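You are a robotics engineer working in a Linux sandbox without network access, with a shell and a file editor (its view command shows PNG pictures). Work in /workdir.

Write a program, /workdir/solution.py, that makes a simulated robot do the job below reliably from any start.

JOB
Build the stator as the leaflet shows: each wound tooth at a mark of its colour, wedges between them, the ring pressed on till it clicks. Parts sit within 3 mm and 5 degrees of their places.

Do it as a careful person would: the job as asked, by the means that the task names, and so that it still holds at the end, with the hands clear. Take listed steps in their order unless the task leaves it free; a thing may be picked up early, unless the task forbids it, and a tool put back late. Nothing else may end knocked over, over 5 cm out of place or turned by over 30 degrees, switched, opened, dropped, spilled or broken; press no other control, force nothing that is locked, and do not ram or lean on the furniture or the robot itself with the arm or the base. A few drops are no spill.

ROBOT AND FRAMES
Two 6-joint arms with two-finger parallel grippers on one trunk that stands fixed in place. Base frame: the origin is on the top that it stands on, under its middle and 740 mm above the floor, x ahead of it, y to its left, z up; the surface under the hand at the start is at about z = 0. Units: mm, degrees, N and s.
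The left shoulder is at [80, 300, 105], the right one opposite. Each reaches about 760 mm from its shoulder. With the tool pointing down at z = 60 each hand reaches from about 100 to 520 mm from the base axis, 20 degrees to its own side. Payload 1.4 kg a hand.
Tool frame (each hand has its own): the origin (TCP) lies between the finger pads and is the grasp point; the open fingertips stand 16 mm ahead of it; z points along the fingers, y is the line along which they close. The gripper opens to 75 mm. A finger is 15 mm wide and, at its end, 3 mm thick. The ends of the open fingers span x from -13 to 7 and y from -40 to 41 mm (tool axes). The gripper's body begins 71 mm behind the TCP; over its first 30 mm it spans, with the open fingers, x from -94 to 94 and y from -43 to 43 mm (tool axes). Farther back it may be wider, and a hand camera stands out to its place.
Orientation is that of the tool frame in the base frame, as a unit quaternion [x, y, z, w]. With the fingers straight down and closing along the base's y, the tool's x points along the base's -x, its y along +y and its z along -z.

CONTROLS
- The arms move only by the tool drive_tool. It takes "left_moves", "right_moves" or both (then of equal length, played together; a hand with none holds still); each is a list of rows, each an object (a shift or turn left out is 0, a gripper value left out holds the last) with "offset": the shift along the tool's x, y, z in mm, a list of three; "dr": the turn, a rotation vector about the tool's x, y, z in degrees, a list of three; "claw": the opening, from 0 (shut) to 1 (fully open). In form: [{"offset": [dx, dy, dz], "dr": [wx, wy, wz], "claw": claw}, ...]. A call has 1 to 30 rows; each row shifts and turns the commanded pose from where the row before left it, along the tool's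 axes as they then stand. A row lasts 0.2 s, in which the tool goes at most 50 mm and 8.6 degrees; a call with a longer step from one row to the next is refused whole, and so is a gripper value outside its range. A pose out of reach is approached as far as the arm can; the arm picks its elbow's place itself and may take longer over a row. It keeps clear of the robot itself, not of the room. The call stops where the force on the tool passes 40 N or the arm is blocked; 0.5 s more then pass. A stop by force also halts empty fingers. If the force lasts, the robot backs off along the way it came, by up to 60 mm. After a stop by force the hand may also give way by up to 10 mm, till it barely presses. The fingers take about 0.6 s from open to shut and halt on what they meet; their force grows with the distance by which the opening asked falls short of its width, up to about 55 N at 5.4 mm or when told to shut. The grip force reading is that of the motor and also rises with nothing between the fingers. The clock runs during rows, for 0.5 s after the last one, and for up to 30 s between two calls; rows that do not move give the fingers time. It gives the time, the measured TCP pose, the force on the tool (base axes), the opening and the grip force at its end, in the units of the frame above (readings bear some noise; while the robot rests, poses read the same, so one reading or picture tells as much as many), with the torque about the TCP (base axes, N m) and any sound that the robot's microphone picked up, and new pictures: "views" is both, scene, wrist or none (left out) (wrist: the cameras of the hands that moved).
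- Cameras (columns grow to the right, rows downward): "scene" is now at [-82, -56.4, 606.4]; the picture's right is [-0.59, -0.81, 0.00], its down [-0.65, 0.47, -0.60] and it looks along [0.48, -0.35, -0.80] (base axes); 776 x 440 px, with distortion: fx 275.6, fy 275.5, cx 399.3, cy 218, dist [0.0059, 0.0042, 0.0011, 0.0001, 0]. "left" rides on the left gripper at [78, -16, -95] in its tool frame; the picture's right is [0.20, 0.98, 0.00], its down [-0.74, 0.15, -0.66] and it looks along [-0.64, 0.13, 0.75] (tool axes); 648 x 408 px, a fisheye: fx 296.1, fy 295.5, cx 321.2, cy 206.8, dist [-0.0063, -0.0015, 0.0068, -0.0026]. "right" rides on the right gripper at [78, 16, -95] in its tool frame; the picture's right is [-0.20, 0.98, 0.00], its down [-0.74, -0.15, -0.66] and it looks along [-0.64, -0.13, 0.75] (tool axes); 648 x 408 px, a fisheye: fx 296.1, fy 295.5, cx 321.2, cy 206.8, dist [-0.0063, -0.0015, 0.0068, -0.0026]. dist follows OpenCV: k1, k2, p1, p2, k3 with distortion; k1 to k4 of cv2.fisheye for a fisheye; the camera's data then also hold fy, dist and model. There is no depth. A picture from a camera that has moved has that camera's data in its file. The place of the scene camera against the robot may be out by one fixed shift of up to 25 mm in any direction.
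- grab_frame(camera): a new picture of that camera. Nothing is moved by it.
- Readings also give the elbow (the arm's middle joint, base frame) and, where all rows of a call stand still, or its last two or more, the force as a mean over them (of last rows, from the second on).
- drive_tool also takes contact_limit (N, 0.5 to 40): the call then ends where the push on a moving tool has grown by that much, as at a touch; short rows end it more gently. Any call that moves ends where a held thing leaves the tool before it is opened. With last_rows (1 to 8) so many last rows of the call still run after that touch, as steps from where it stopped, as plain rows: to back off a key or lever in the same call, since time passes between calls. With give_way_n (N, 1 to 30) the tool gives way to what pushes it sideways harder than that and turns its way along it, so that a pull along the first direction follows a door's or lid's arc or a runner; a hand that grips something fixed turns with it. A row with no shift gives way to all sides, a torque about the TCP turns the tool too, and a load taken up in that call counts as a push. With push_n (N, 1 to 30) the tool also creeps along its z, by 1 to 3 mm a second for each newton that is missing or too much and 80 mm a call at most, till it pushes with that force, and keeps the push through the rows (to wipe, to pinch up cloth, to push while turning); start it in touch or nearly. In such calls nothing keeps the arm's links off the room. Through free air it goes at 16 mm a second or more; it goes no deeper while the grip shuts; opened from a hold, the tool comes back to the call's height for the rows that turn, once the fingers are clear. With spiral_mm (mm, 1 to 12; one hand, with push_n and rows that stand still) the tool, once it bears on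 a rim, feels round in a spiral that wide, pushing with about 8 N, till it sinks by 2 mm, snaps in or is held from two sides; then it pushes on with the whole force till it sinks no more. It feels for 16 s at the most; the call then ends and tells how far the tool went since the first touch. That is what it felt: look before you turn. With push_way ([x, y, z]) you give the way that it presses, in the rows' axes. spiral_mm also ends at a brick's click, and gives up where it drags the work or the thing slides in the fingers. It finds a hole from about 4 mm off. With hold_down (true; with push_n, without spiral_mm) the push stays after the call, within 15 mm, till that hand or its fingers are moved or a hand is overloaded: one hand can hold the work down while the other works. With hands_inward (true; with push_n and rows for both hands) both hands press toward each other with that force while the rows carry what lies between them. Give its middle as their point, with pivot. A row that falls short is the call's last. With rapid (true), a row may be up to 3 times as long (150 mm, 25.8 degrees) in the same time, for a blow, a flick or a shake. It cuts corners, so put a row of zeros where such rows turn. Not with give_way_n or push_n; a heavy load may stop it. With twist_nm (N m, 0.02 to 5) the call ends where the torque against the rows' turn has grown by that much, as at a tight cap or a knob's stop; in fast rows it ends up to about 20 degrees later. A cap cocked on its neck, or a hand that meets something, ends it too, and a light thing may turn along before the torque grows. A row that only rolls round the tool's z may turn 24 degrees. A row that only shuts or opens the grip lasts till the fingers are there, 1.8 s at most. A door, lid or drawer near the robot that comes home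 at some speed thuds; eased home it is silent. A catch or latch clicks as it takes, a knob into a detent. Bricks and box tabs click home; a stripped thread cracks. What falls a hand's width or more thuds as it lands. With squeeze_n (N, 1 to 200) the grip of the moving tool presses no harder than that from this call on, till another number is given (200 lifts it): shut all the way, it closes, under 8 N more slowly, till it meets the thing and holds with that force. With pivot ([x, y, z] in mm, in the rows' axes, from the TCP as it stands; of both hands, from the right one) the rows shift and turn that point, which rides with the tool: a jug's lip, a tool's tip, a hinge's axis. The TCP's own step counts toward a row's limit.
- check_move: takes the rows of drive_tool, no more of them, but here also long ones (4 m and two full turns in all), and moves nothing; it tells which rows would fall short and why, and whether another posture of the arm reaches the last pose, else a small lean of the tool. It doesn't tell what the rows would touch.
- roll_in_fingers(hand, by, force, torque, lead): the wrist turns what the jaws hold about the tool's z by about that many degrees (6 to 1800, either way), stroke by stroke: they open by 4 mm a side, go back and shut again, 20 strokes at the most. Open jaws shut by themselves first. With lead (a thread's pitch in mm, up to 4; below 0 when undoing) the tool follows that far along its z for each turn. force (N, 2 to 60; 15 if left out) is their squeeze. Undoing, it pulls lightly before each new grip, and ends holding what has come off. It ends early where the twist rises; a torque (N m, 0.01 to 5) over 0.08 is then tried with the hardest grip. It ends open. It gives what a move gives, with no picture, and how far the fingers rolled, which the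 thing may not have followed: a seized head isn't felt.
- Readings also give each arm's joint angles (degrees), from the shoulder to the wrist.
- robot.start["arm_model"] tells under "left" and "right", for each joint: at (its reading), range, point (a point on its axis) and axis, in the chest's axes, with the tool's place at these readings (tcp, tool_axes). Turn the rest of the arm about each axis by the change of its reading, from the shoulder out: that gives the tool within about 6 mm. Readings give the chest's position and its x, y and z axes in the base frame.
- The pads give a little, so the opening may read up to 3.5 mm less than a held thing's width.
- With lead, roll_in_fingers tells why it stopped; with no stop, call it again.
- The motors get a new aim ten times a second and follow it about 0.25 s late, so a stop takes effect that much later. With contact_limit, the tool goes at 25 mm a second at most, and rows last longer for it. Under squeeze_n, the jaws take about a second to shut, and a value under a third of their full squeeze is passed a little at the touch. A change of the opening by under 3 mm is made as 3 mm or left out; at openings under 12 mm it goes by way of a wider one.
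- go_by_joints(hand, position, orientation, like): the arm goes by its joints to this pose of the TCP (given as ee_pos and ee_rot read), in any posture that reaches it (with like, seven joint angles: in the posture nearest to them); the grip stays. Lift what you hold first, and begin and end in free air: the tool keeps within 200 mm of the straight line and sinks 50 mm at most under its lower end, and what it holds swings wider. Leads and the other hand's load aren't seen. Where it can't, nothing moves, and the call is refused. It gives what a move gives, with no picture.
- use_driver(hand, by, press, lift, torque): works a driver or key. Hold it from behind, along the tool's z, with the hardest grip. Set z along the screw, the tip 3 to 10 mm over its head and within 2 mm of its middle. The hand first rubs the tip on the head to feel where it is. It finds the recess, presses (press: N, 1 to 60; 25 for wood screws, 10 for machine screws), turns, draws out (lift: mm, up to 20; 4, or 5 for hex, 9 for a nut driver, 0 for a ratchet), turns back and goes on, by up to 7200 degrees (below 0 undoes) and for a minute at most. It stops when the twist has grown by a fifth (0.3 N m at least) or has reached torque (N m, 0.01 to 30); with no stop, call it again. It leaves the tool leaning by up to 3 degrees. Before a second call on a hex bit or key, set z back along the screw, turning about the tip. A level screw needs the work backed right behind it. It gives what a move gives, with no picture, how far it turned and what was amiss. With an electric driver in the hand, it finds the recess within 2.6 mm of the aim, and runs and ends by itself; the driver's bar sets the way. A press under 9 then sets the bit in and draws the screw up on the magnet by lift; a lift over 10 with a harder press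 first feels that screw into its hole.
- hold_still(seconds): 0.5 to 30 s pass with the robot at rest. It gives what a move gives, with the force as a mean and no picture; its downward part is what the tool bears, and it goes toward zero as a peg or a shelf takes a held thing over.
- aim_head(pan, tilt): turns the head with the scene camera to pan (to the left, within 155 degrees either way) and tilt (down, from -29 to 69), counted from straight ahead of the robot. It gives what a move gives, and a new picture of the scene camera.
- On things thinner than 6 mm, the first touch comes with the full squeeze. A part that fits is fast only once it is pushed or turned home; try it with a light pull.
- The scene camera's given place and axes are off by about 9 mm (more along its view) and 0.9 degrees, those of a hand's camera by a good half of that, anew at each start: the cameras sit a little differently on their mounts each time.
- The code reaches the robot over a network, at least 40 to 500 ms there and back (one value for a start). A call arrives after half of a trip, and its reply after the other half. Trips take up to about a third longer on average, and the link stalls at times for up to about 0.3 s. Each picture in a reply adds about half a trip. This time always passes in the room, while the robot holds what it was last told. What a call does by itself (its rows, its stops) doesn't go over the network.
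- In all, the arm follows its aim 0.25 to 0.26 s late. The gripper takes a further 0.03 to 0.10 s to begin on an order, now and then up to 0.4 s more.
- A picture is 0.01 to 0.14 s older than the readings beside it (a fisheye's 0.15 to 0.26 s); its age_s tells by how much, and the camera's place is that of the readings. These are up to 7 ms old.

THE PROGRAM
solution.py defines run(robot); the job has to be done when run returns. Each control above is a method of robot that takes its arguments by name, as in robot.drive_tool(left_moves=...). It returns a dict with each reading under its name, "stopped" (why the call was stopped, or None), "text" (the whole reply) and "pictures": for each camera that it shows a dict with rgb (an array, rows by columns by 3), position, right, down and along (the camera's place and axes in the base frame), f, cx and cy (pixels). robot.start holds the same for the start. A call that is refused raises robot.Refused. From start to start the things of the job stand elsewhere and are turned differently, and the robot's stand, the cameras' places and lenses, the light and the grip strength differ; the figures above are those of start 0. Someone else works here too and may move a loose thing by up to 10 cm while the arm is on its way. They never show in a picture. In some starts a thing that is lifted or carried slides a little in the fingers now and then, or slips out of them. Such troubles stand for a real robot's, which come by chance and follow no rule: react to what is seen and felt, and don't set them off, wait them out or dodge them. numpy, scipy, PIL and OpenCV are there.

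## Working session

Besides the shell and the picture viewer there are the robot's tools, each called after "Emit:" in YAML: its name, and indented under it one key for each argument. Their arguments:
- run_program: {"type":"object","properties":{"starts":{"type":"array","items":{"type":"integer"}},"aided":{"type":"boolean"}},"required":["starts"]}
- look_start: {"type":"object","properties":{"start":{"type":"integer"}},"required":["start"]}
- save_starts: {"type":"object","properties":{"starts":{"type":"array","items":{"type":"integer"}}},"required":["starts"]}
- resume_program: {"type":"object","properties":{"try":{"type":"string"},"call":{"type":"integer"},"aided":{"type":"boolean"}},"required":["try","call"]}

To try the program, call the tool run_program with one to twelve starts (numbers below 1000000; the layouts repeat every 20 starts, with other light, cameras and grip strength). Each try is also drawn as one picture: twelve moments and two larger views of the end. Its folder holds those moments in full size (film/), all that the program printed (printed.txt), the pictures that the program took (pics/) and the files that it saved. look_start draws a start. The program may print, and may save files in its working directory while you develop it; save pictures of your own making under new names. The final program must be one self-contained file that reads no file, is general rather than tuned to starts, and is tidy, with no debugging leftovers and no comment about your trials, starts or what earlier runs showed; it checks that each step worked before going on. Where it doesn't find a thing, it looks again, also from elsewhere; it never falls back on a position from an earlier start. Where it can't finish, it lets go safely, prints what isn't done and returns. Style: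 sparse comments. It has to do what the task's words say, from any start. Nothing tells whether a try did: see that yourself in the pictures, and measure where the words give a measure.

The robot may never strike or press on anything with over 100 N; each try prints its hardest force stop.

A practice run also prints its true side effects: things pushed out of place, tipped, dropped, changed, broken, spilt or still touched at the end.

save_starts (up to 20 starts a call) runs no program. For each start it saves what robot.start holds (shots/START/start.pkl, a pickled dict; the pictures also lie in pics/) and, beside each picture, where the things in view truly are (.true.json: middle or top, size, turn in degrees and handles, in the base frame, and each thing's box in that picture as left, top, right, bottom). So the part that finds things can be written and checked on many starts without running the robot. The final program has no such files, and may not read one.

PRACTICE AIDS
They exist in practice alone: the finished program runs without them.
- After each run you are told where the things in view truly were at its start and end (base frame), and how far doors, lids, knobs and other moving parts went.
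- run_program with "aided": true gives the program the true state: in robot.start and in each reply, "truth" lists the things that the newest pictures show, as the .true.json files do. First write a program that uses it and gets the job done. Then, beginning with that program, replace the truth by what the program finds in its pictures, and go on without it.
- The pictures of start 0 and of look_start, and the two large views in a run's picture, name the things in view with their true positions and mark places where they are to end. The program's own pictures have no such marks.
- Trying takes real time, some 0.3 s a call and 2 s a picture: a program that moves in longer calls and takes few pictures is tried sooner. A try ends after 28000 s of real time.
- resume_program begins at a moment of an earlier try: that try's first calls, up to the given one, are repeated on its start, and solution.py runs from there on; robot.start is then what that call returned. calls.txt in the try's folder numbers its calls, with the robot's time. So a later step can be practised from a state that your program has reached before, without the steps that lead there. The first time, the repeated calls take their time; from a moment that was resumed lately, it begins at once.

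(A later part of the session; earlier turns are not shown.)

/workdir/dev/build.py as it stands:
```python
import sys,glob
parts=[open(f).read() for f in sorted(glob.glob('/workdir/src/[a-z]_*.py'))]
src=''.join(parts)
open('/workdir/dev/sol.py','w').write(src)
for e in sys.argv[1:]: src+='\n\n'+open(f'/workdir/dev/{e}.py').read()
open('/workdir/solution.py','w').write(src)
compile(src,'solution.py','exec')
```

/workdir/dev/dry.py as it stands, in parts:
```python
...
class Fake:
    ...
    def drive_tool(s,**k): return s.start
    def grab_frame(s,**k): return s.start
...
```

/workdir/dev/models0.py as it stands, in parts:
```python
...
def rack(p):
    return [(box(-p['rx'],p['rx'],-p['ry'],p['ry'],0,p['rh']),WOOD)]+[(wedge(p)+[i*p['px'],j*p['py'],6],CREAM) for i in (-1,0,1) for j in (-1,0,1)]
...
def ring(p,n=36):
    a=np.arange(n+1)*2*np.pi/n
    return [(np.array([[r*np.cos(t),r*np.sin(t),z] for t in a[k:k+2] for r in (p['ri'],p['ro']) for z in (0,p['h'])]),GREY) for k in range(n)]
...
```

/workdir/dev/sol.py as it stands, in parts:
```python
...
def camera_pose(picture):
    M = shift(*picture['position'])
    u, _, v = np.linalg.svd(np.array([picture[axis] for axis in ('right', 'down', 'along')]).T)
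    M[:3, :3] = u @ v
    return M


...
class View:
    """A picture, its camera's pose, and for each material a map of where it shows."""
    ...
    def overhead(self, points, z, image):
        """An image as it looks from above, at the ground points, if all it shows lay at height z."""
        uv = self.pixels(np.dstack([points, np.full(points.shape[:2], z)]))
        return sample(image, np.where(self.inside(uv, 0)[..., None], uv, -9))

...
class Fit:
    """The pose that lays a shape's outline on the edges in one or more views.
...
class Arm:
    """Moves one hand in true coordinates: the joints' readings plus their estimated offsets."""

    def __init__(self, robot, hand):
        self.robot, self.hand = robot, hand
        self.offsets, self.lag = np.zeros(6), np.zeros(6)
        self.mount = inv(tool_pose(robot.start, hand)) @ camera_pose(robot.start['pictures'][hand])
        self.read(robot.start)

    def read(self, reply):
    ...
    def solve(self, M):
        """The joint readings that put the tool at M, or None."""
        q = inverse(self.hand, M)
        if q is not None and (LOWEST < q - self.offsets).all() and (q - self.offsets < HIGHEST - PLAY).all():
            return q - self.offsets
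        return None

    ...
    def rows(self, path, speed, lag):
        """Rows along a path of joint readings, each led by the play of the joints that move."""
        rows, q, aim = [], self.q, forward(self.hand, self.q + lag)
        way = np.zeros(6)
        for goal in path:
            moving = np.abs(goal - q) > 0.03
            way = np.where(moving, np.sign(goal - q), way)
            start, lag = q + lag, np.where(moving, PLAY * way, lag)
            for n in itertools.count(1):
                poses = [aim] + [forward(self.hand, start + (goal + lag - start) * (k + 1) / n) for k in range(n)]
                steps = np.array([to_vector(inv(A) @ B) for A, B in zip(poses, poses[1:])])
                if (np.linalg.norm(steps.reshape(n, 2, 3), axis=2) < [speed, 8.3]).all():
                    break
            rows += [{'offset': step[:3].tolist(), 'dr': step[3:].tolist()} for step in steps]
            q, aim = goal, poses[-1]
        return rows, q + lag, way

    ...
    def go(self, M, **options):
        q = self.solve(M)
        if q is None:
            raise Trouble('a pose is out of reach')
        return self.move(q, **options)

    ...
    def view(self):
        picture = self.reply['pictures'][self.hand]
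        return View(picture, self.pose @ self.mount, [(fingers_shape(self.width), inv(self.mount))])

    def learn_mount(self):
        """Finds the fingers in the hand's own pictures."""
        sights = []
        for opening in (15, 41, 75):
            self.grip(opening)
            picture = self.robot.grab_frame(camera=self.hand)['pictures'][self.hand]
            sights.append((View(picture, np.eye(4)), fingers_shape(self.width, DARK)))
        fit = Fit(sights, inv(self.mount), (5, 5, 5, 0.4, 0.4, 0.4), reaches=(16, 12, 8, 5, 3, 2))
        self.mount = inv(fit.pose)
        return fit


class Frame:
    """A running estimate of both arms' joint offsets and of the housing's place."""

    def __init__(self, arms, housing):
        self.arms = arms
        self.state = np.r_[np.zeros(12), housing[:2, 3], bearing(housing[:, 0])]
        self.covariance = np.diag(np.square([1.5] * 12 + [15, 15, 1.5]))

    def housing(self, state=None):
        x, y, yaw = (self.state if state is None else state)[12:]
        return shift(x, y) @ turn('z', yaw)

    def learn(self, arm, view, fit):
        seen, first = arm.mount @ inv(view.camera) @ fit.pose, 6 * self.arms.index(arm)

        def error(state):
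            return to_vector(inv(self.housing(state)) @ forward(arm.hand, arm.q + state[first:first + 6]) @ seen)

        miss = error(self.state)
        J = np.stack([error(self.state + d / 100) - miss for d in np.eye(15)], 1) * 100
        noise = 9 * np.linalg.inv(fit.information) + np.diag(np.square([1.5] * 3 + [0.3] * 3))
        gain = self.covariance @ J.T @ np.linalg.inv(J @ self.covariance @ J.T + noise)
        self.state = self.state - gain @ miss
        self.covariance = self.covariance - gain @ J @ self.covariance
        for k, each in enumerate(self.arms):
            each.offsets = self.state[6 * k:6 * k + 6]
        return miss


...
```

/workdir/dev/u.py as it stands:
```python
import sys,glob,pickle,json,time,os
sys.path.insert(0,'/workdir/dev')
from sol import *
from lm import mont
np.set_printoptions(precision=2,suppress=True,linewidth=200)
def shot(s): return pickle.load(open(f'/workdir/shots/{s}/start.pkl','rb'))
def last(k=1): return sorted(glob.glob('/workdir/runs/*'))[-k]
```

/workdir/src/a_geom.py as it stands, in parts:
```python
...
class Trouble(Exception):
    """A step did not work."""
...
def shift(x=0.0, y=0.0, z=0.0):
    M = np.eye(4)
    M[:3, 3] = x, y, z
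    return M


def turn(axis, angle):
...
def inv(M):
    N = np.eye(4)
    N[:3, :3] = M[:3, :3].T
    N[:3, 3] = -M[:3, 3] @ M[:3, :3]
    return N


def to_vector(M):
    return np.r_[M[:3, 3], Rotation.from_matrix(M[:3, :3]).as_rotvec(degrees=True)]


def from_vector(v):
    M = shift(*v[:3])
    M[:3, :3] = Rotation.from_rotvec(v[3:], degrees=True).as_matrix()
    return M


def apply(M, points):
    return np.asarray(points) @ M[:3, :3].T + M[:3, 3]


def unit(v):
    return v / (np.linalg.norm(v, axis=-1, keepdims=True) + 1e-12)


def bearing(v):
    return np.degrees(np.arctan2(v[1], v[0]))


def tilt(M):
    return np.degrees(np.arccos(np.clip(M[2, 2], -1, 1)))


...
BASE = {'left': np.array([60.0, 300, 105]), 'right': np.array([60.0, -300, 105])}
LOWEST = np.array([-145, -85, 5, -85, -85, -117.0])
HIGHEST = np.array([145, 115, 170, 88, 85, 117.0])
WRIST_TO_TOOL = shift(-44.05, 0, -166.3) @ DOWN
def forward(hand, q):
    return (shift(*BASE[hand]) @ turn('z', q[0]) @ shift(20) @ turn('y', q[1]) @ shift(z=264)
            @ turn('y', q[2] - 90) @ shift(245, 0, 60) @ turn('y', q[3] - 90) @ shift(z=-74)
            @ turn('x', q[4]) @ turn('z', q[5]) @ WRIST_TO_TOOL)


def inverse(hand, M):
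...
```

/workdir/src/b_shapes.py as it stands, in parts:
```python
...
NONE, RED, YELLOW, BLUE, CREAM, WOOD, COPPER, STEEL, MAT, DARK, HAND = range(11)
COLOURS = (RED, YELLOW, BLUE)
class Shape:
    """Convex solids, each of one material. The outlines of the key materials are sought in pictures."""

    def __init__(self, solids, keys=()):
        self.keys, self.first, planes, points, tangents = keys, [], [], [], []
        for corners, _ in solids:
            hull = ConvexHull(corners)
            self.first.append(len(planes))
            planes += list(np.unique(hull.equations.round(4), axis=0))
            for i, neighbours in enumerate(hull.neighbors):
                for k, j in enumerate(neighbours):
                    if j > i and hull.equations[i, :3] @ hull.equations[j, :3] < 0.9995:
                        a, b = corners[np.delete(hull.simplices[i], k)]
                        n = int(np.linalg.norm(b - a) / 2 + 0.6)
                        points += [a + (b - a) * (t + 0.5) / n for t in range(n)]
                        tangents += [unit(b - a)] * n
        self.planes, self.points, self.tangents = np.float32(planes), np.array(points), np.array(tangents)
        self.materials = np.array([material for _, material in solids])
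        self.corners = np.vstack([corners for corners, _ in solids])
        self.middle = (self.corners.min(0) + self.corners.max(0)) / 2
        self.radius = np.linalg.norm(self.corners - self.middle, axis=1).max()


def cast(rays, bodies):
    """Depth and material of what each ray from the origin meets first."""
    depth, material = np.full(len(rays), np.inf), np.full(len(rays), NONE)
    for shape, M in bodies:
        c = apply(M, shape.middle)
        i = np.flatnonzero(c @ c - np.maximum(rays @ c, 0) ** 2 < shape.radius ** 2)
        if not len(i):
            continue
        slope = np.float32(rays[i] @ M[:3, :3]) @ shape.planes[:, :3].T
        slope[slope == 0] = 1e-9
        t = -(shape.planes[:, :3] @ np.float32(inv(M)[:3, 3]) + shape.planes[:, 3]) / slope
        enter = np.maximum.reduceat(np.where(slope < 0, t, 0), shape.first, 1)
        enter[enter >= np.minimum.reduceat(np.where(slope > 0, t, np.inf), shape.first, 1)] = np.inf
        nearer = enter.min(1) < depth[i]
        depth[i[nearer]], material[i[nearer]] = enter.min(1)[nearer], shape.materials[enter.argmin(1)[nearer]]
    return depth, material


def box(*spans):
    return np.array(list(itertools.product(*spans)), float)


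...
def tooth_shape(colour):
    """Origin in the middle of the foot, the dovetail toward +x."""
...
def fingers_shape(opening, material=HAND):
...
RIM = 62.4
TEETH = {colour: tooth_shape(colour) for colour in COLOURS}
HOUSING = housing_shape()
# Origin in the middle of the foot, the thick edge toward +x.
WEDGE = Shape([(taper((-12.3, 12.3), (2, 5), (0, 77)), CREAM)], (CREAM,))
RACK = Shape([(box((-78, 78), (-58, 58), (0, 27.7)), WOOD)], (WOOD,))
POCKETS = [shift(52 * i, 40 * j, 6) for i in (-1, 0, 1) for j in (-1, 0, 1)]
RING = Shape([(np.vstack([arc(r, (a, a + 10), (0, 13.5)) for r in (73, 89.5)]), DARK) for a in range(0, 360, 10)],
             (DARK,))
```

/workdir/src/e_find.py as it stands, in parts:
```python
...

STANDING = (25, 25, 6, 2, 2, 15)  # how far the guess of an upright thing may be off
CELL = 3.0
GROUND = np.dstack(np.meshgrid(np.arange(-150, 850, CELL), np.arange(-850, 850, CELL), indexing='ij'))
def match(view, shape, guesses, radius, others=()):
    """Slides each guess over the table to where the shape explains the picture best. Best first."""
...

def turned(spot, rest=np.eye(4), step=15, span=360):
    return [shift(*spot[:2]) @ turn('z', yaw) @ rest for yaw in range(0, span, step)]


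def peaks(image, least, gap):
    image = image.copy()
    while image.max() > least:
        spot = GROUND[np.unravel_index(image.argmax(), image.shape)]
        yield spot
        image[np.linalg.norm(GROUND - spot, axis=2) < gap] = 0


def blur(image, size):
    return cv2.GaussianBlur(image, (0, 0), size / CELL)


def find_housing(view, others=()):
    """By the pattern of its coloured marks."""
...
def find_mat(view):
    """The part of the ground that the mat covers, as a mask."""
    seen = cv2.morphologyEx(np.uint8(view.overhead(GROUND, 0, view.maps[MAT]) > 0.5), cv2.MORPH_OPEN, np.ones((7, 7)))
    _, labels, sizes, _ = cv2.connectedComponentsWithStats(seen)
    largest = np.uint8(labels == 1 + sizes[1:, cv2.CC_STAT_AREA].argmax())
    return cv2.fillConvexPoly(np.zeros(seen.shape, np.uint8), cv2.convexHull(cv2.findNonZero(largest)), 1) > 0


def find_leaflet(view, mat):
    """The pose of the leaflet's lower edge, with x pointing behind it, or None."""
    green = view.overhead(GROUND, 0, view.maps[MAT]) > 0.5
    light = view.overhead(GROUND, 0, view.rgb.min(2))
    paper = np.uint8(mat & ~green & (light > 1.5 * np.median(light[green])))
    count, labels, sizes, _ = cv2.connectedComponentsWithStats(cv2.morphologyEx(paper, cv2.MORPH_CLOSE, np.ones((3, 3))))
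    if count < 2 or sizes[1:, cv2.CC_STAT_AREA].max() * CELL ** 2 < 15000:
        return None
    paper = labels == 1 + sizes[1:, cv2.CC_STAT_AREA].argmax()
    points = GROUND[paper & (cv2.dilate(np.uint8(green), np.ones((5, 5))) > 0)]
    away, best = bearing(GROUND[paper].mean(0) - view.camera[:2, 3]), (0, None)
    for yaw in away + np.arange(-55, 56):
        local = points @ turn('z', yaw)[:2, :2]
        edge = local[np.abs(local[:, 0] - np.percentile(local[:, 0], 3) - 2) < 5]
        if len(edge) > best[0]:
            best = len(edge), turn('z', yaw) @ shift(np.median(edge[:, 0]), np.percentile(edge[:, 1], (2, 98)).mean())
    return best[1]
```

View /workdir/a.png

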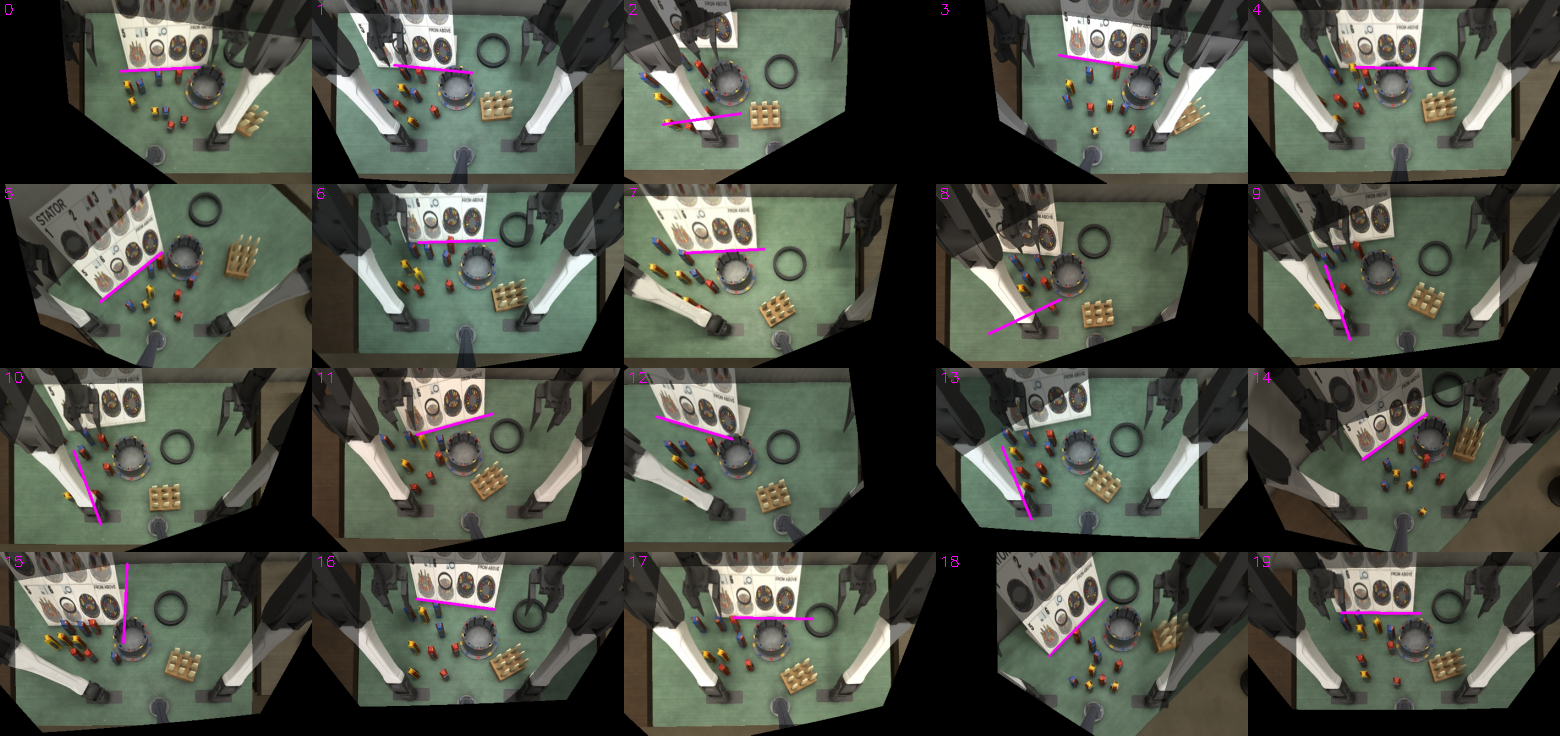

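```bash
cd /workdir
python - <<'E'
s=open('src/e_find.py').read()
s=s[:s.index('def find_leaflet')].rstrip()+'\n'
s+='''

def locate(view, kind, spot, radius, others, rests=None):
    """The likeliest pose of a loose part near a spot, and how well it explains the picture."""
    sharp = view.lens['model'] == 'fisheye'
    best = -1, None
    for rest in kind.rests if rests is None else rests:
        guesses = match(view, kind.shape, turned(spot, rest, 15, kind.span), radius, others)
        if guesses[0][0] < best[0] - 0.1 or guesses[0][0] < 0.08:
            continue
        opposite = [g for g in guesses if g[1][:3, 0] @ guesses[0][1][:3, 0] < 0]
        for _, guess in guesses[:1] + opposite[:1]:
            level = np.abs(guess[2, :3])
            spread = np.r_[np.where(level > 0.8, 4, 10), np.where(level > 0.8, 12, 2)]
            fit = Fit([(view, kind.shape)], guess, spread * (1 if sharp else 0.5), others, (8, 5, 3, 2) if sharp else (3, 2))
            worth = match(view, kind.shape, [fit.pose], 0, others)[0][0] * (0.6 + 0.5 * fit.score)
            if worth > best[0]:
                best = worth, fit.pose
        if best[0] > 0.33:
            break
    return best


def find_loose(view, kinds, region, others):
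    """Loose teeth or wedges in a region of the ground."""
    found = []
    for kind in kinds:
        image = blur(view.overhead(GROUND, kind.sight, view.maps[kind.shape.keys[0]]), 10) * region
        for spot in itertools.islice(peaks(image, 0.08, 45), 7):
            found.append((*locate(view, kind, spot, 30, others), kind))
    parts = []
    for worth, M, kind in sorted(found, key=lambda each: -each[0]):
        if worth > 0.16:
            part = Part(kind, M)
            if all(np.linalg.norm(part.middle - other.middle) > 28 for other in parts):
                parts.append(part)
                part.worth = worth
    return parts


def rack_shape(pockets):
    return Shape([(RACK.corners, WOOD)] + [(apply(pocket, WEDGE.corners), CREAM) for pocket in pockets], (WOOD, CREAM))


def find_rack(view, pockets, region, others):
    kind = Kind('rack', rack_shape(pockets), [], [np.eye(4)])
    spots = itertools.islice(peaks(blur(view.overhead(GROUND, 25, view.maps[WOOD]), 30) * region, 0.15, 120), 3)
    worth, M = max([locate(view, kind, spot, 40, others) for spot in spots] + [(0, None)], key=lambda each: each[0])
    return M if worth > 0.2 else None


def find_ring(view, region, others):
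    distance = np.hypot(*np.meshgrid(*[np.arange(-36, 37) * CELL] * 2))

    def share(material, inner, outer):
        kernel = np.float32((distance > inner) & (distance < outer))
        return cv2.filter2D(view.overhead(GROUND, 10, view.maps[material]), -1, kernel / kernel.sum())

    for spot in itertools.islice(peaks(share(DARK, 75, 88) * share(MAT, 40, 66) * region, 0.15, 100), 2):
        worth, M = locate(view, RINGS, spot, 20, others)
        if worth > 0.25:
            return Part(RINGS, M)
    return None
'''
s=s.replace("STANDING = (25, 25, 6, 2, 2, 15)  # how far the guess of an upright thing may be off\n","")
s=s.replace("def turned(spot, rest=np.eye(4), step=15, span=360):","def turned(spot, rest, step, span):")
open('src/e_find.py','w').write(s)

s=open('src/b_shapes.py').read()
s+='''

class Kind:
    """A sort of part.

    grips: (frame with y along the closing line and z toward the part's top, width, cost)
    rests: the ways it can rest on the table; twins: the turns that leave it the same
    nose: the point that enters its seat first; mouth: the height at which it does
    """

    def __init__(self, name, shape, grips, rests, twins=(), span=360, sight=0, nose=(0, 0, 0), mouth=RIM):
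        self.name, self.shape, self.grips, self.rests, self.twins = name, shape, grips, rests, [np.eye(4), *twins]
        self.span, self.sight, self.nose, self.mouth = span, sight, np.array(nose, float), mouth


class Part:
    def __init__(self, kind, pose, pocket=None):
        self.kind, self.pose, self.pocket = kind, pose, pocket

    @property
    def middle(self):
        return apply(self.pose, self.kind.shape.middle)


def lying(shape, angle):
    M = turn('y', 90) @ turn('z', -angle) @ shift(*-shape.middle)
    return shift(z=-apply(M, shape.corners)[:, 2].min()) @ M


def tooth_kind(name, colour):
    shape = tooth_shape(colour)
    grips = [(shift(0.6, 0, 38) @ turn('z', 90), 38, 0), (shift(0, 0, 44), 32, 30)]
    rests = [np.eye(4)] + [lying(shape, angle) for angle in (99, 180, 42, 0)]
    return Kind(name, shape, grips, rests, [shift(z=68) @ turn('x', 180)], sight=50, nose=(15, 0, 13.4))


TEETH = [tooth_kind('red tooth', RED), tooth_kind('yellow tooth', YELLOW), tooth_kind('blue tooth', BLUE)]
WEDGES = Kind('wedge', WEDGE, [(shift(0, 0, 60) @ turn('z', 90), 24.6, 0), (shift(0, 0, 60), 8, 3)],
              [lying(WEDGE, 97), lying(WEDGE, -97), lying(WEDGE, 0)], sight=6, mouth=76)
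RINGS = Kind('ring', RING, [(shift(81.2, 0, 9) @ turn('z', 90), 16.5, 0)], [np.eye(4)],
             [turn('z', angle) for angle in range(30, 360, 30)], span=1)
'''
s=s.replace("TEETH = {colour: tooth_shape(colour) for colour in COLOURS}\n","")
s=s.replace('''def cast(rays, bodies):''','''    def distance(self, points):
        """Roughly how far the nearest of the points lies outside."""
        points = points[np.linalg.norm(points - self.middle, axis=1) < self.radius + 15]
        if not len(points):
            return 15
        return np.maximum.reduceat(points @ self.planes[:, :3].T + self.planes[:, 3], self.first, 1).min()


def cast(rays, bodies):''').replace(".max()\n\n\n    def distance",".max()\n\n    def distance")
open('src/b_shapes.py','w').write(s)
E
cat > src/d_arm.py <<'E'


# ---------------------------------------------------------------- arms

PLAY = np.array([0.27, 0.68, 0.5, 0.42, 0.42, 0.38])  # how far friction makes each joint trail its command
PARKED = np.array([0, -25, 60, 85, 0, 0.0])
CLEAR = 97  # nothing on the table stands higher


def tool_pose(reply, hand):
    M = shift(*reply[hand + '_ee_pos'])
    M[:3, :3] = Rotation.from_quat(reply[hand + '_ee_rot']).as_matrix()
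    return M


def still(count):
    return [{'offset': [0, 0, 0]} for _ in range(count)]


def hand_points(opening):
    """Points on the fingers and the gripper's body, in the tool frame."""
    points = []
    for z in (16, 11, 5, -2, -11, -19, -27, -36, -45, -58):
        back, inner, outer = (np.interp(-z, (-16, 10.8, 45, 71), values)
                              for values in ((-8.5, -31.8, -63.1, -87), (0, 0.7, 3.1, 5), (2.8, 7.7, 21.7, 24)))
        ys = [side * (opening / 2 + y) for side in (-1, 1) for y in (inner, outer)]
        points.append(box(np.linspace(back, 3.6, 5), ys, [z]))
    return np.vstack(points + [box(np.linspace(-94, 94, 11), np.linspace(-43, 43, 5), (-71, -101))])


class Arm:
    """Moves one hand in true coordinates: the joints' readings plus their estimated offsets."""

    def __init__(self, robot, hand):
        self.robot, self.hand, self.base = robot, hand, BASE[hand]
        self.offsets, self.lag = np.zeros(6), np.zeros(6)
        self.mount = inv(tool_pose(robot.start, hand)) @ camera_pose(robot.start['pictures'][hand])
        self.read(robot.start)
        self.home, self.parked = self.q[0], False
        self.held = self.hold = None  # the part in the fingers, and its pose in the tool frame

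    def read(self, reply):
        self.reply, self.q = reply, inverse(self.hand, tool_pose(reply, self.hand))
        self.width = reply[self.hand + '_width']

    @property
    def pose(self):
        return self.pose_at(self.q)

    def pose_at(self, q):
        return forward(self.hand, q + self.offsets)

    def solve(self, M):
        """The joint readings that put the tool at M, or None."""
        q = inverse(self.hand, M)
        if q is not None and (LOWEST < q - self.offsets).all() and (q - self.offsets < HIGHEST).all():
            return q - self.offsets
        return None

    def leaning(self, M, most=45, pivot=None):
        """M, leant outward about the pivot as little as brings it in reach, or None."""
        if self.solve(M) is not None:
            return M
        frame = shift(*(M[:3, 3] if pivot is None else pivot))
        frame = frame @ turn('z', bearing((M @ inv(WRIST_TO_TOOL))[:3, 3] - self.base))

        def leant(angle):
            return frame @ turn('y', -angle) @ inv(frame) @ M

        for angle in (*range(4, most, 4), most):
            if self.solve(leant(angle)) is not None:
                for step in (2, 1, 0.5, 0.25):
                    if angle > step and self.solve(leant(angle - step)) is not None:
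                        angle -= step
                return leant(angle)
        return None

    def joints(self, M, pivot=None):
        M = self.leaning(M, pivot=pivot)
        if M is None:
            raise Trouble('a pose is out of reach')
        return self.solve(M)

    def lowest(self, M):
        """The lowest point of the fingers and what they hold, with the tool at M."""
        points = apply(M, hand_points(self.width))
        if self.held:
            points = np.vstack([points, apply(M @ self.hold, self.held.kind.shape.corners)])
        return points[points[:, 2].argmin()]

    def line(self, start, end, pivot=None):
        """Joint readings along a straight line; pivot is in the tool frame."""
        change = to_vector(inv(start) @ end)
        n = int(np.linalg.norm(change[:3]) / 20) + 1
        poses = [start @ from_vector(change * (k + 1) / n) for k in range(n)]
        return [self.joints(M, None if pivot is None else apply(M, pivot)) for M in poses]

    def climb(self, M):
        """The way up from M to where the hand clears everything, and away from the arm's own base."""
        low = self.lowest(M)
        path = self.line(M, shift(z=CLEAR - low[2]) @ M, apply(inv(M), low)) if low[2] < CLEAR - 8 else []
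        top = self.pose_at(path[-1]) if path else M
        out = (top[:3, 3] - self.base) * [1, 1, 0]
        if np.linalg.norm(out) < 190:
            path.append(self.joints(shift(*unit(out) * 210 - out) @ top))
        return path

    def route(self, M):
        """Up, across and down to M."""
        down = [*self.climb(M)[::-1], self.joints(M)]
        if self.parked:
            return [np.r_[down[0][0], PARKED[1:]], *down]
        up = [self.q, *self.climb(self.pose)]
        if abs(up[-1][0] - down[0][0]) > 30:  # an arc would swing wide
            middle = self.pose_at((up[-1] + down[0]) / 2)
            out = (self.pose_at(up[-1])[:2, 3] + self.pose_at(down[0])[:2, 3]) / 2 - self.base[:2]
            middle[:2, 3] = self.base[:2] + unit(out) * max(np.linalg.norm(out), 240)
            if self.leaning(middle) is not None:
                up.append(self.joints(middle))
        return up[1:] + down

    def rows(self, path, speed=45, swing=8.3):
        """Rows along a path of joint readings, each led by the play of the joints that move."""
        rows, q, lag, way = [], self.q, self.lag, np.zeros(6)
        for goal in path:
            moving = np.abs(goal - q) > 0.03
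            start, way = q + lag, np.where(moving, np.sign(goal - q), way)
            q, lag = goal, np.where(moving, PLAY * way, lag)
            for n in itertools.count(1):
                poses = [forward(self.hand, start + (q + lag - start) * k / n) for k in range(n + 1)]
                steps = np.array([to_vector(inv(A) @ B) for A, B in zip(poses, poses[1:])])
                if (np.linalg.norm(steps.reshape(n, 2, 3), axis=2) < [speed, swing]).all():
                    break
            rows += [{'offset': step[:3].tolist(), 'dr': step[3:].tolist()} for step in steps]
        return rows, q + lag, way

    def possible(self, path):
        """Whether the robot's own body leaves the path free."""
        reply = self.robot.check_move(**{self.hand + '_moves': self.rows(path, 150, 30)[0][:30]})
        return 'fall short' not in reply['text']

    def drive(self, rows, **options):
        self.read(self.robot.drive_tool(**{self.hand + '_moves': rows}, **options))
        return not self.reply['stopped'] and 'out of reach' not in self.reply['text']

    def move(self, path, opening=None, speed=45, **options):
        rows, aim, way = self.rows(path, speed)
        if opening is not None:
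            rows[0]['claw'] = opening / 75
        before, self.parked = path[-2] if len(path) > 1 else self.q, False
        done = all(self.drive(rows[k:k + 30], **options) for k in range(0, len(rows), 30))
        followed = way * (self.q - before) > 0.05
        self.lag = np.where(followed, PLAY * way, np.clip(aim - self.q, -PLAY, PLAY)) if done else np.zeros(6)
        return done

    def travel(self, M, opening=None):
        for _ in range(2):
            if self.move(self.route(M), opening):
                return
        raise Trouble('the way is blocked')

    def slide(self, M, speed=25, pivot=None, **options):
        return self.move(self.line(self.pose, M, pivot), speed=speed, **options)

    def settle(self, M, point=(0, 0, 0), within=1.0, height=3.0):
        """Works against the joints' friction until a point of the tool is where it would be at M."""
        for _ in range(6):
            miss = apply(M, point) - apply(self.pose, point)
            twist = np.linalg.norm(to_vector(inv(self.pose) @ M)[3:])
            if np.hypot(*miss[:2]) > 3 or abs(miss[2]) > height or twist > 1.2:
                q = self.joints(M, apply(M, point))
                self.move([np.where(np.abs(q - self.q) > 0.15, q, self.q)])
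            elif np.hypot(*miss[:2]) > within:  # yaw and elbow stick least
                axes = np.eye(6)[[0, 2]]
                J = np.array([apply(self.pose_at(self.q + axis), point) - apply(self.pose, point) for axis in axes])
                self.move([self.q + 0.8 * np.linalg.solve(J[:, :2].T, miss[:2]) @ axes])
            else:
                return

    def rise(self):
        path = self.climb(self.pose)
        if path:
            self.move(path)

    def park(self, yaw=0):
        if not self.parked or abs(self.q[0] - self.home - yaw) > 5:
            self.rise()
            self.move([np.r_[self.q[0], PARKED[1:]], np.r_[self.home + yaw, PARKED[1:]]])
            self.parked = True

    def grip(self, opening, **options):
        self.drive([{'offset': [0, 0, 0], 'claw': min(1.0, opening / 75)}], **options)

    def look(self):
        picture = self.robot.grab_frame(camera=self.hand)['pictures'][self.hand]
        return View(picture, self.pose @ self.mount, [(fingers_shape(self.width), inv(self.mount))])

    def learn_mount(self):
        """Finds the fingers in the hand's own pictures."""
        sights = []
        for opening in (15, 41, 75):
            self.grip(opening)
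            picture = self.robot.grab_frame(camera=self.hand)['pictures'][self.hand]
            sights.append((View(picture, np.eye(4)), fingers_shape(self.width, DARK)))
        fit = Fit(sights, inv(self.mount), (5, 5, 5, 0.4, 0.4, 0.4), reaches=(16, 12, 8, 5, 3, 2))
        if fit.score > 0.3:
            self.mount = inv(fit.pose)
        return fit.score > 0.3


class Frame:
    """A running estimate of both arms' joint offsets and of the housing's place."""

    def __init__(self, arms, housing):
        self.arms = arms
        self.state = np.r_[np.zeros(12), housing[:2, 3], bearing(housing[:, 0])]
        self.covariance = np.diag(np.square([1.5] * 12 + [15, 15, 1.5]))

    def housing(self, state=None):
        x, y, yaw = (self.state if state is None else state)[12:]
        return shift(x, y) @ turn('z', yaw)

    def learn(self, arm, view, fit):
        seen, first = arm.mount @ inv(view.camera) @ fit.pose, 6 * self.arms.index(arm)

        def error(state):
            return to_vector(inv(self.housing(state)) @ forward(arm.hand, arm.q + state[first:first + 6]) @ seen)

        miss = error(self.state)
        J = np.stack([error(self.state + d / 100) - miss for d in np.eye(15)], 1) * 100
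        noise = 9 * np.linalg.inv(fit.information) + np.diag(np.square([1.5] * 3 + [0.3] * 3))
        gain = self.covariance @ J.T @ np.linalg.inv(J @ self.covariance @ J.T + noise)
        self.state = self.state - gain @ miss
        self.covariance = self.covariance - gain @ J @ self.covariance
        for k, each in enumerate(self.arms):
            each.offsets = self.state[6 * k:6 * k + 6]
E
sed -i 's/^HIGHEST = .*/HIGHEST = np.array([145, 115, 170, 86.8, 85, 116.0])/; s/^LOWEST = .*/LOWEST = np.array([-145, -85, 5, -85, -85, -116.0])/' src/a_geom.py
cat > dev/t_scene.py <<'E'
from u import *
names={RED:'red',YELLOW:'yellow',BLUE:'blue'}
out={}
for s in range(20):
    p=shot(s)['pictures']['scene'];v=View(p,camera_pose(p));H=find_housing(v).pose
    v.camera=shift(z=-H[2,3])@v.camera;H=shift(*H[:2,3])@turn('z',bearing(H[:,0]))
    tr=json.load(open(glob.glob(f'/workdir/shots/{s}/pics/*scene.true.json')[0]))
    tr=tr if isinstance(tr,list) else tr['things']
    t0=time.time();mat=find_mat(v)&(np.linalg.norm(GROUND-H[:2,3],axis=2)>95);oth=[(HOUSING,H)]
    P=find_loose(v,TEETH,mat,oth);t1=time.time();rack=find_rack(v,POCKETS,mat,oth);ring=find_ring(v,mat,oth);o=[];D=[]
    for q in P:
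        t=min([t for t in tr if q.kind.name.split()[0] in t['name']],key=lambda t:np.linalg.norm(t['centre'][:2]-q.middle[:2]));d=q.middle[:2]-t['centre'][:2]
        if np.hypot(*d)<35: D.append(d)
        o.append(('%.2f'%q.worth)+('L' if tilt(q.pose)>20 else '')+(':%d'%((bearing(q.pose[:,0])-t['yaw']+180)%360-180) if np.hypot(*d)<35 else 'X'))
    w=[t for t in tr if 'wedge' in t['name']];D=np.median(D,0)
    print(s,' '.join(o),'| rack',None if rack is None else (rack[:2,3].round(),round((bearing(rack[:,0])-w[0]['yaw']+90)%360-90) if w else 0),'ring',ring and ring.pose[:3,3].round(),'%.0f+%.0fs'%(t1-t0,time.time()-t1))
    out[s]=dict(H=shift(*-D)@H,rack=None if rack is None else shift(*-D)@rack,ring=ring and shift(*-D)@ring.pose,truth=tr)
pickle.dump(out,open('/workdir/dev/layouts.pkl','wb'))
E
python dev/build.py; export OMP_NUM_THREADS=1; python dev/t_scene.py
```

```text
0 0.37:0 0.35:0 0.34:0 0.32:-1 0.29:1 0.26:-4 0.20:-1 | rack (array([ 189., -461.]), 1) ring None 5+0s
1 0.43:-3 0.42:0 0.42:0 0.39:-1 0.34:-2 0.29:0 0.28:0 0.27:0 | rack (array([ 250., -148.]), 0) ring [ 570. -138.   -4.] 5+0s
2 0.45:0 0.41:-1 0.41:-5 0.32:0 0.28:-8 0.27X | rack (array([207.,  79.]), 0) ring [455.  -7.  -4.] 5+0s
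3 0.49:-1 0.41:1 0.39:5 0.38:1 0.37:0 0.37:1 0.26:5 0.24:0 0.22:-1 | rack (array([ 195., -482.]), 180) ring [ 513. -481.   -1.] 4+0s
4 0.44:0 0.40:0 0.27:3 0.26:0 0.26:0 0.21:2 0.20:0 | rack (array([ 249., -180.]), 1) ring [ 467. -217.   -2.] 6+0s
5 0.39:2 0.39:-3 0.38:-5 0.34:-177 0.33:-2 0.33:-1 0.24:3 0.21:0 | rack (array([ 414., -440.]), 0) ring None 4+0s
6 0.52:0 0.40:1 0.38:1 0.33:1 0.33:-2 0.23:-6 0.17:-2 0.17:2 0.16:1 | rack (array([ 13., 671.]), 161) ring [ 593. -263.   -0.] 5+0s
7 0.29:0 0.29:-3 0.19:-6 0.19LX 0.16:0 | rack (array([154.,  14.]), 0) ring None 6+0s
8 0.47:-1 0.43:0 0.29:-7 0.29:2 0.27:1 0.26:-1 | rack (array([128., -31.]), 0) ring [532. -13.  -3.] 6+0s
9 0.44:2 0.43:0 0.26:-1 0.23:1 | rack (array([ 198., -115.]), 0) ring [ 437. -169.   -0.] 6+0s
10 0.38:0 0.32:2 0.25:3 0.20:-3 | rack (array([129., -45.]), 0) ring [ 412. -114.    1.] 4+0s
11 0.50:-1 0.39:-1 0.39:0 0.39:-1 0.28:1 0.26:-1 0.21:-5 0.18:-2 | rack (array([ 216., -110.]), -1) ring [ 474. -210.   -1.] 6+0s
12 0.38:-7 0.25:-3 0.24:-4 0.23:170 0.22:4 | rack (array([134.,  35.]), 0) ring [413. -18.  -0.] 5+0s
13 0.44:176 0.41:1 0.41:0 0.41:-179 0.36:-2 0.29:2 0.27:2 0.26:1 0.24:2 | rack (array([202., -60.]), 1) ring [ 453. -188.   -2.] 5+0s
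14 0.43:-2 0.43:-4 0.42:176 0.38:-1 0.36:0 0.32:-1 0.27:-1 0.25:1 0.20:-7 | rack (array([ 421., -335.]), 1) ring None 4+0s
15 0.43:-1 0.38:-1 0.37:1 0.36:0 0.34:-2 0.26:3 0.23:-2 0.23:2 0.18:5 | rack (array([574., 862.]), 154) ring [535. -80.   1.] 5+0s
16 0.49:0 0.46:-1 0.40:0 0.33:-1 0.33:0 0.28:3 0.18:-1 0.16:-2 | rack (array([ 229., -212.]), -1) ring [ 499. -335.   -2.] 7+0s
17 0.48:0 0.41:-178 0.38:2 0.35:2 0.30:7 0.23:-2 0.22:2 0.18:5 | rack (array([156., -98.]), 1) ring [ 473. -225.   -2.] 5+0s
18 0.49:0 0.42:0 0.40:0 0.38:4 0.37:0 0.36:0 0.30:0 0.24:-1 0.23:-3 | rack (array([ 372., -409.]), 1) ring None 5+0s
19 0.41:0 0.40:0 0.37:0 0.34:-1 0.31:5 0.31:2 0.22:0 0.19:0 | rack (array([ 213., -221.]), 1) ring [ 547. -243.    0.] 7+0s
```

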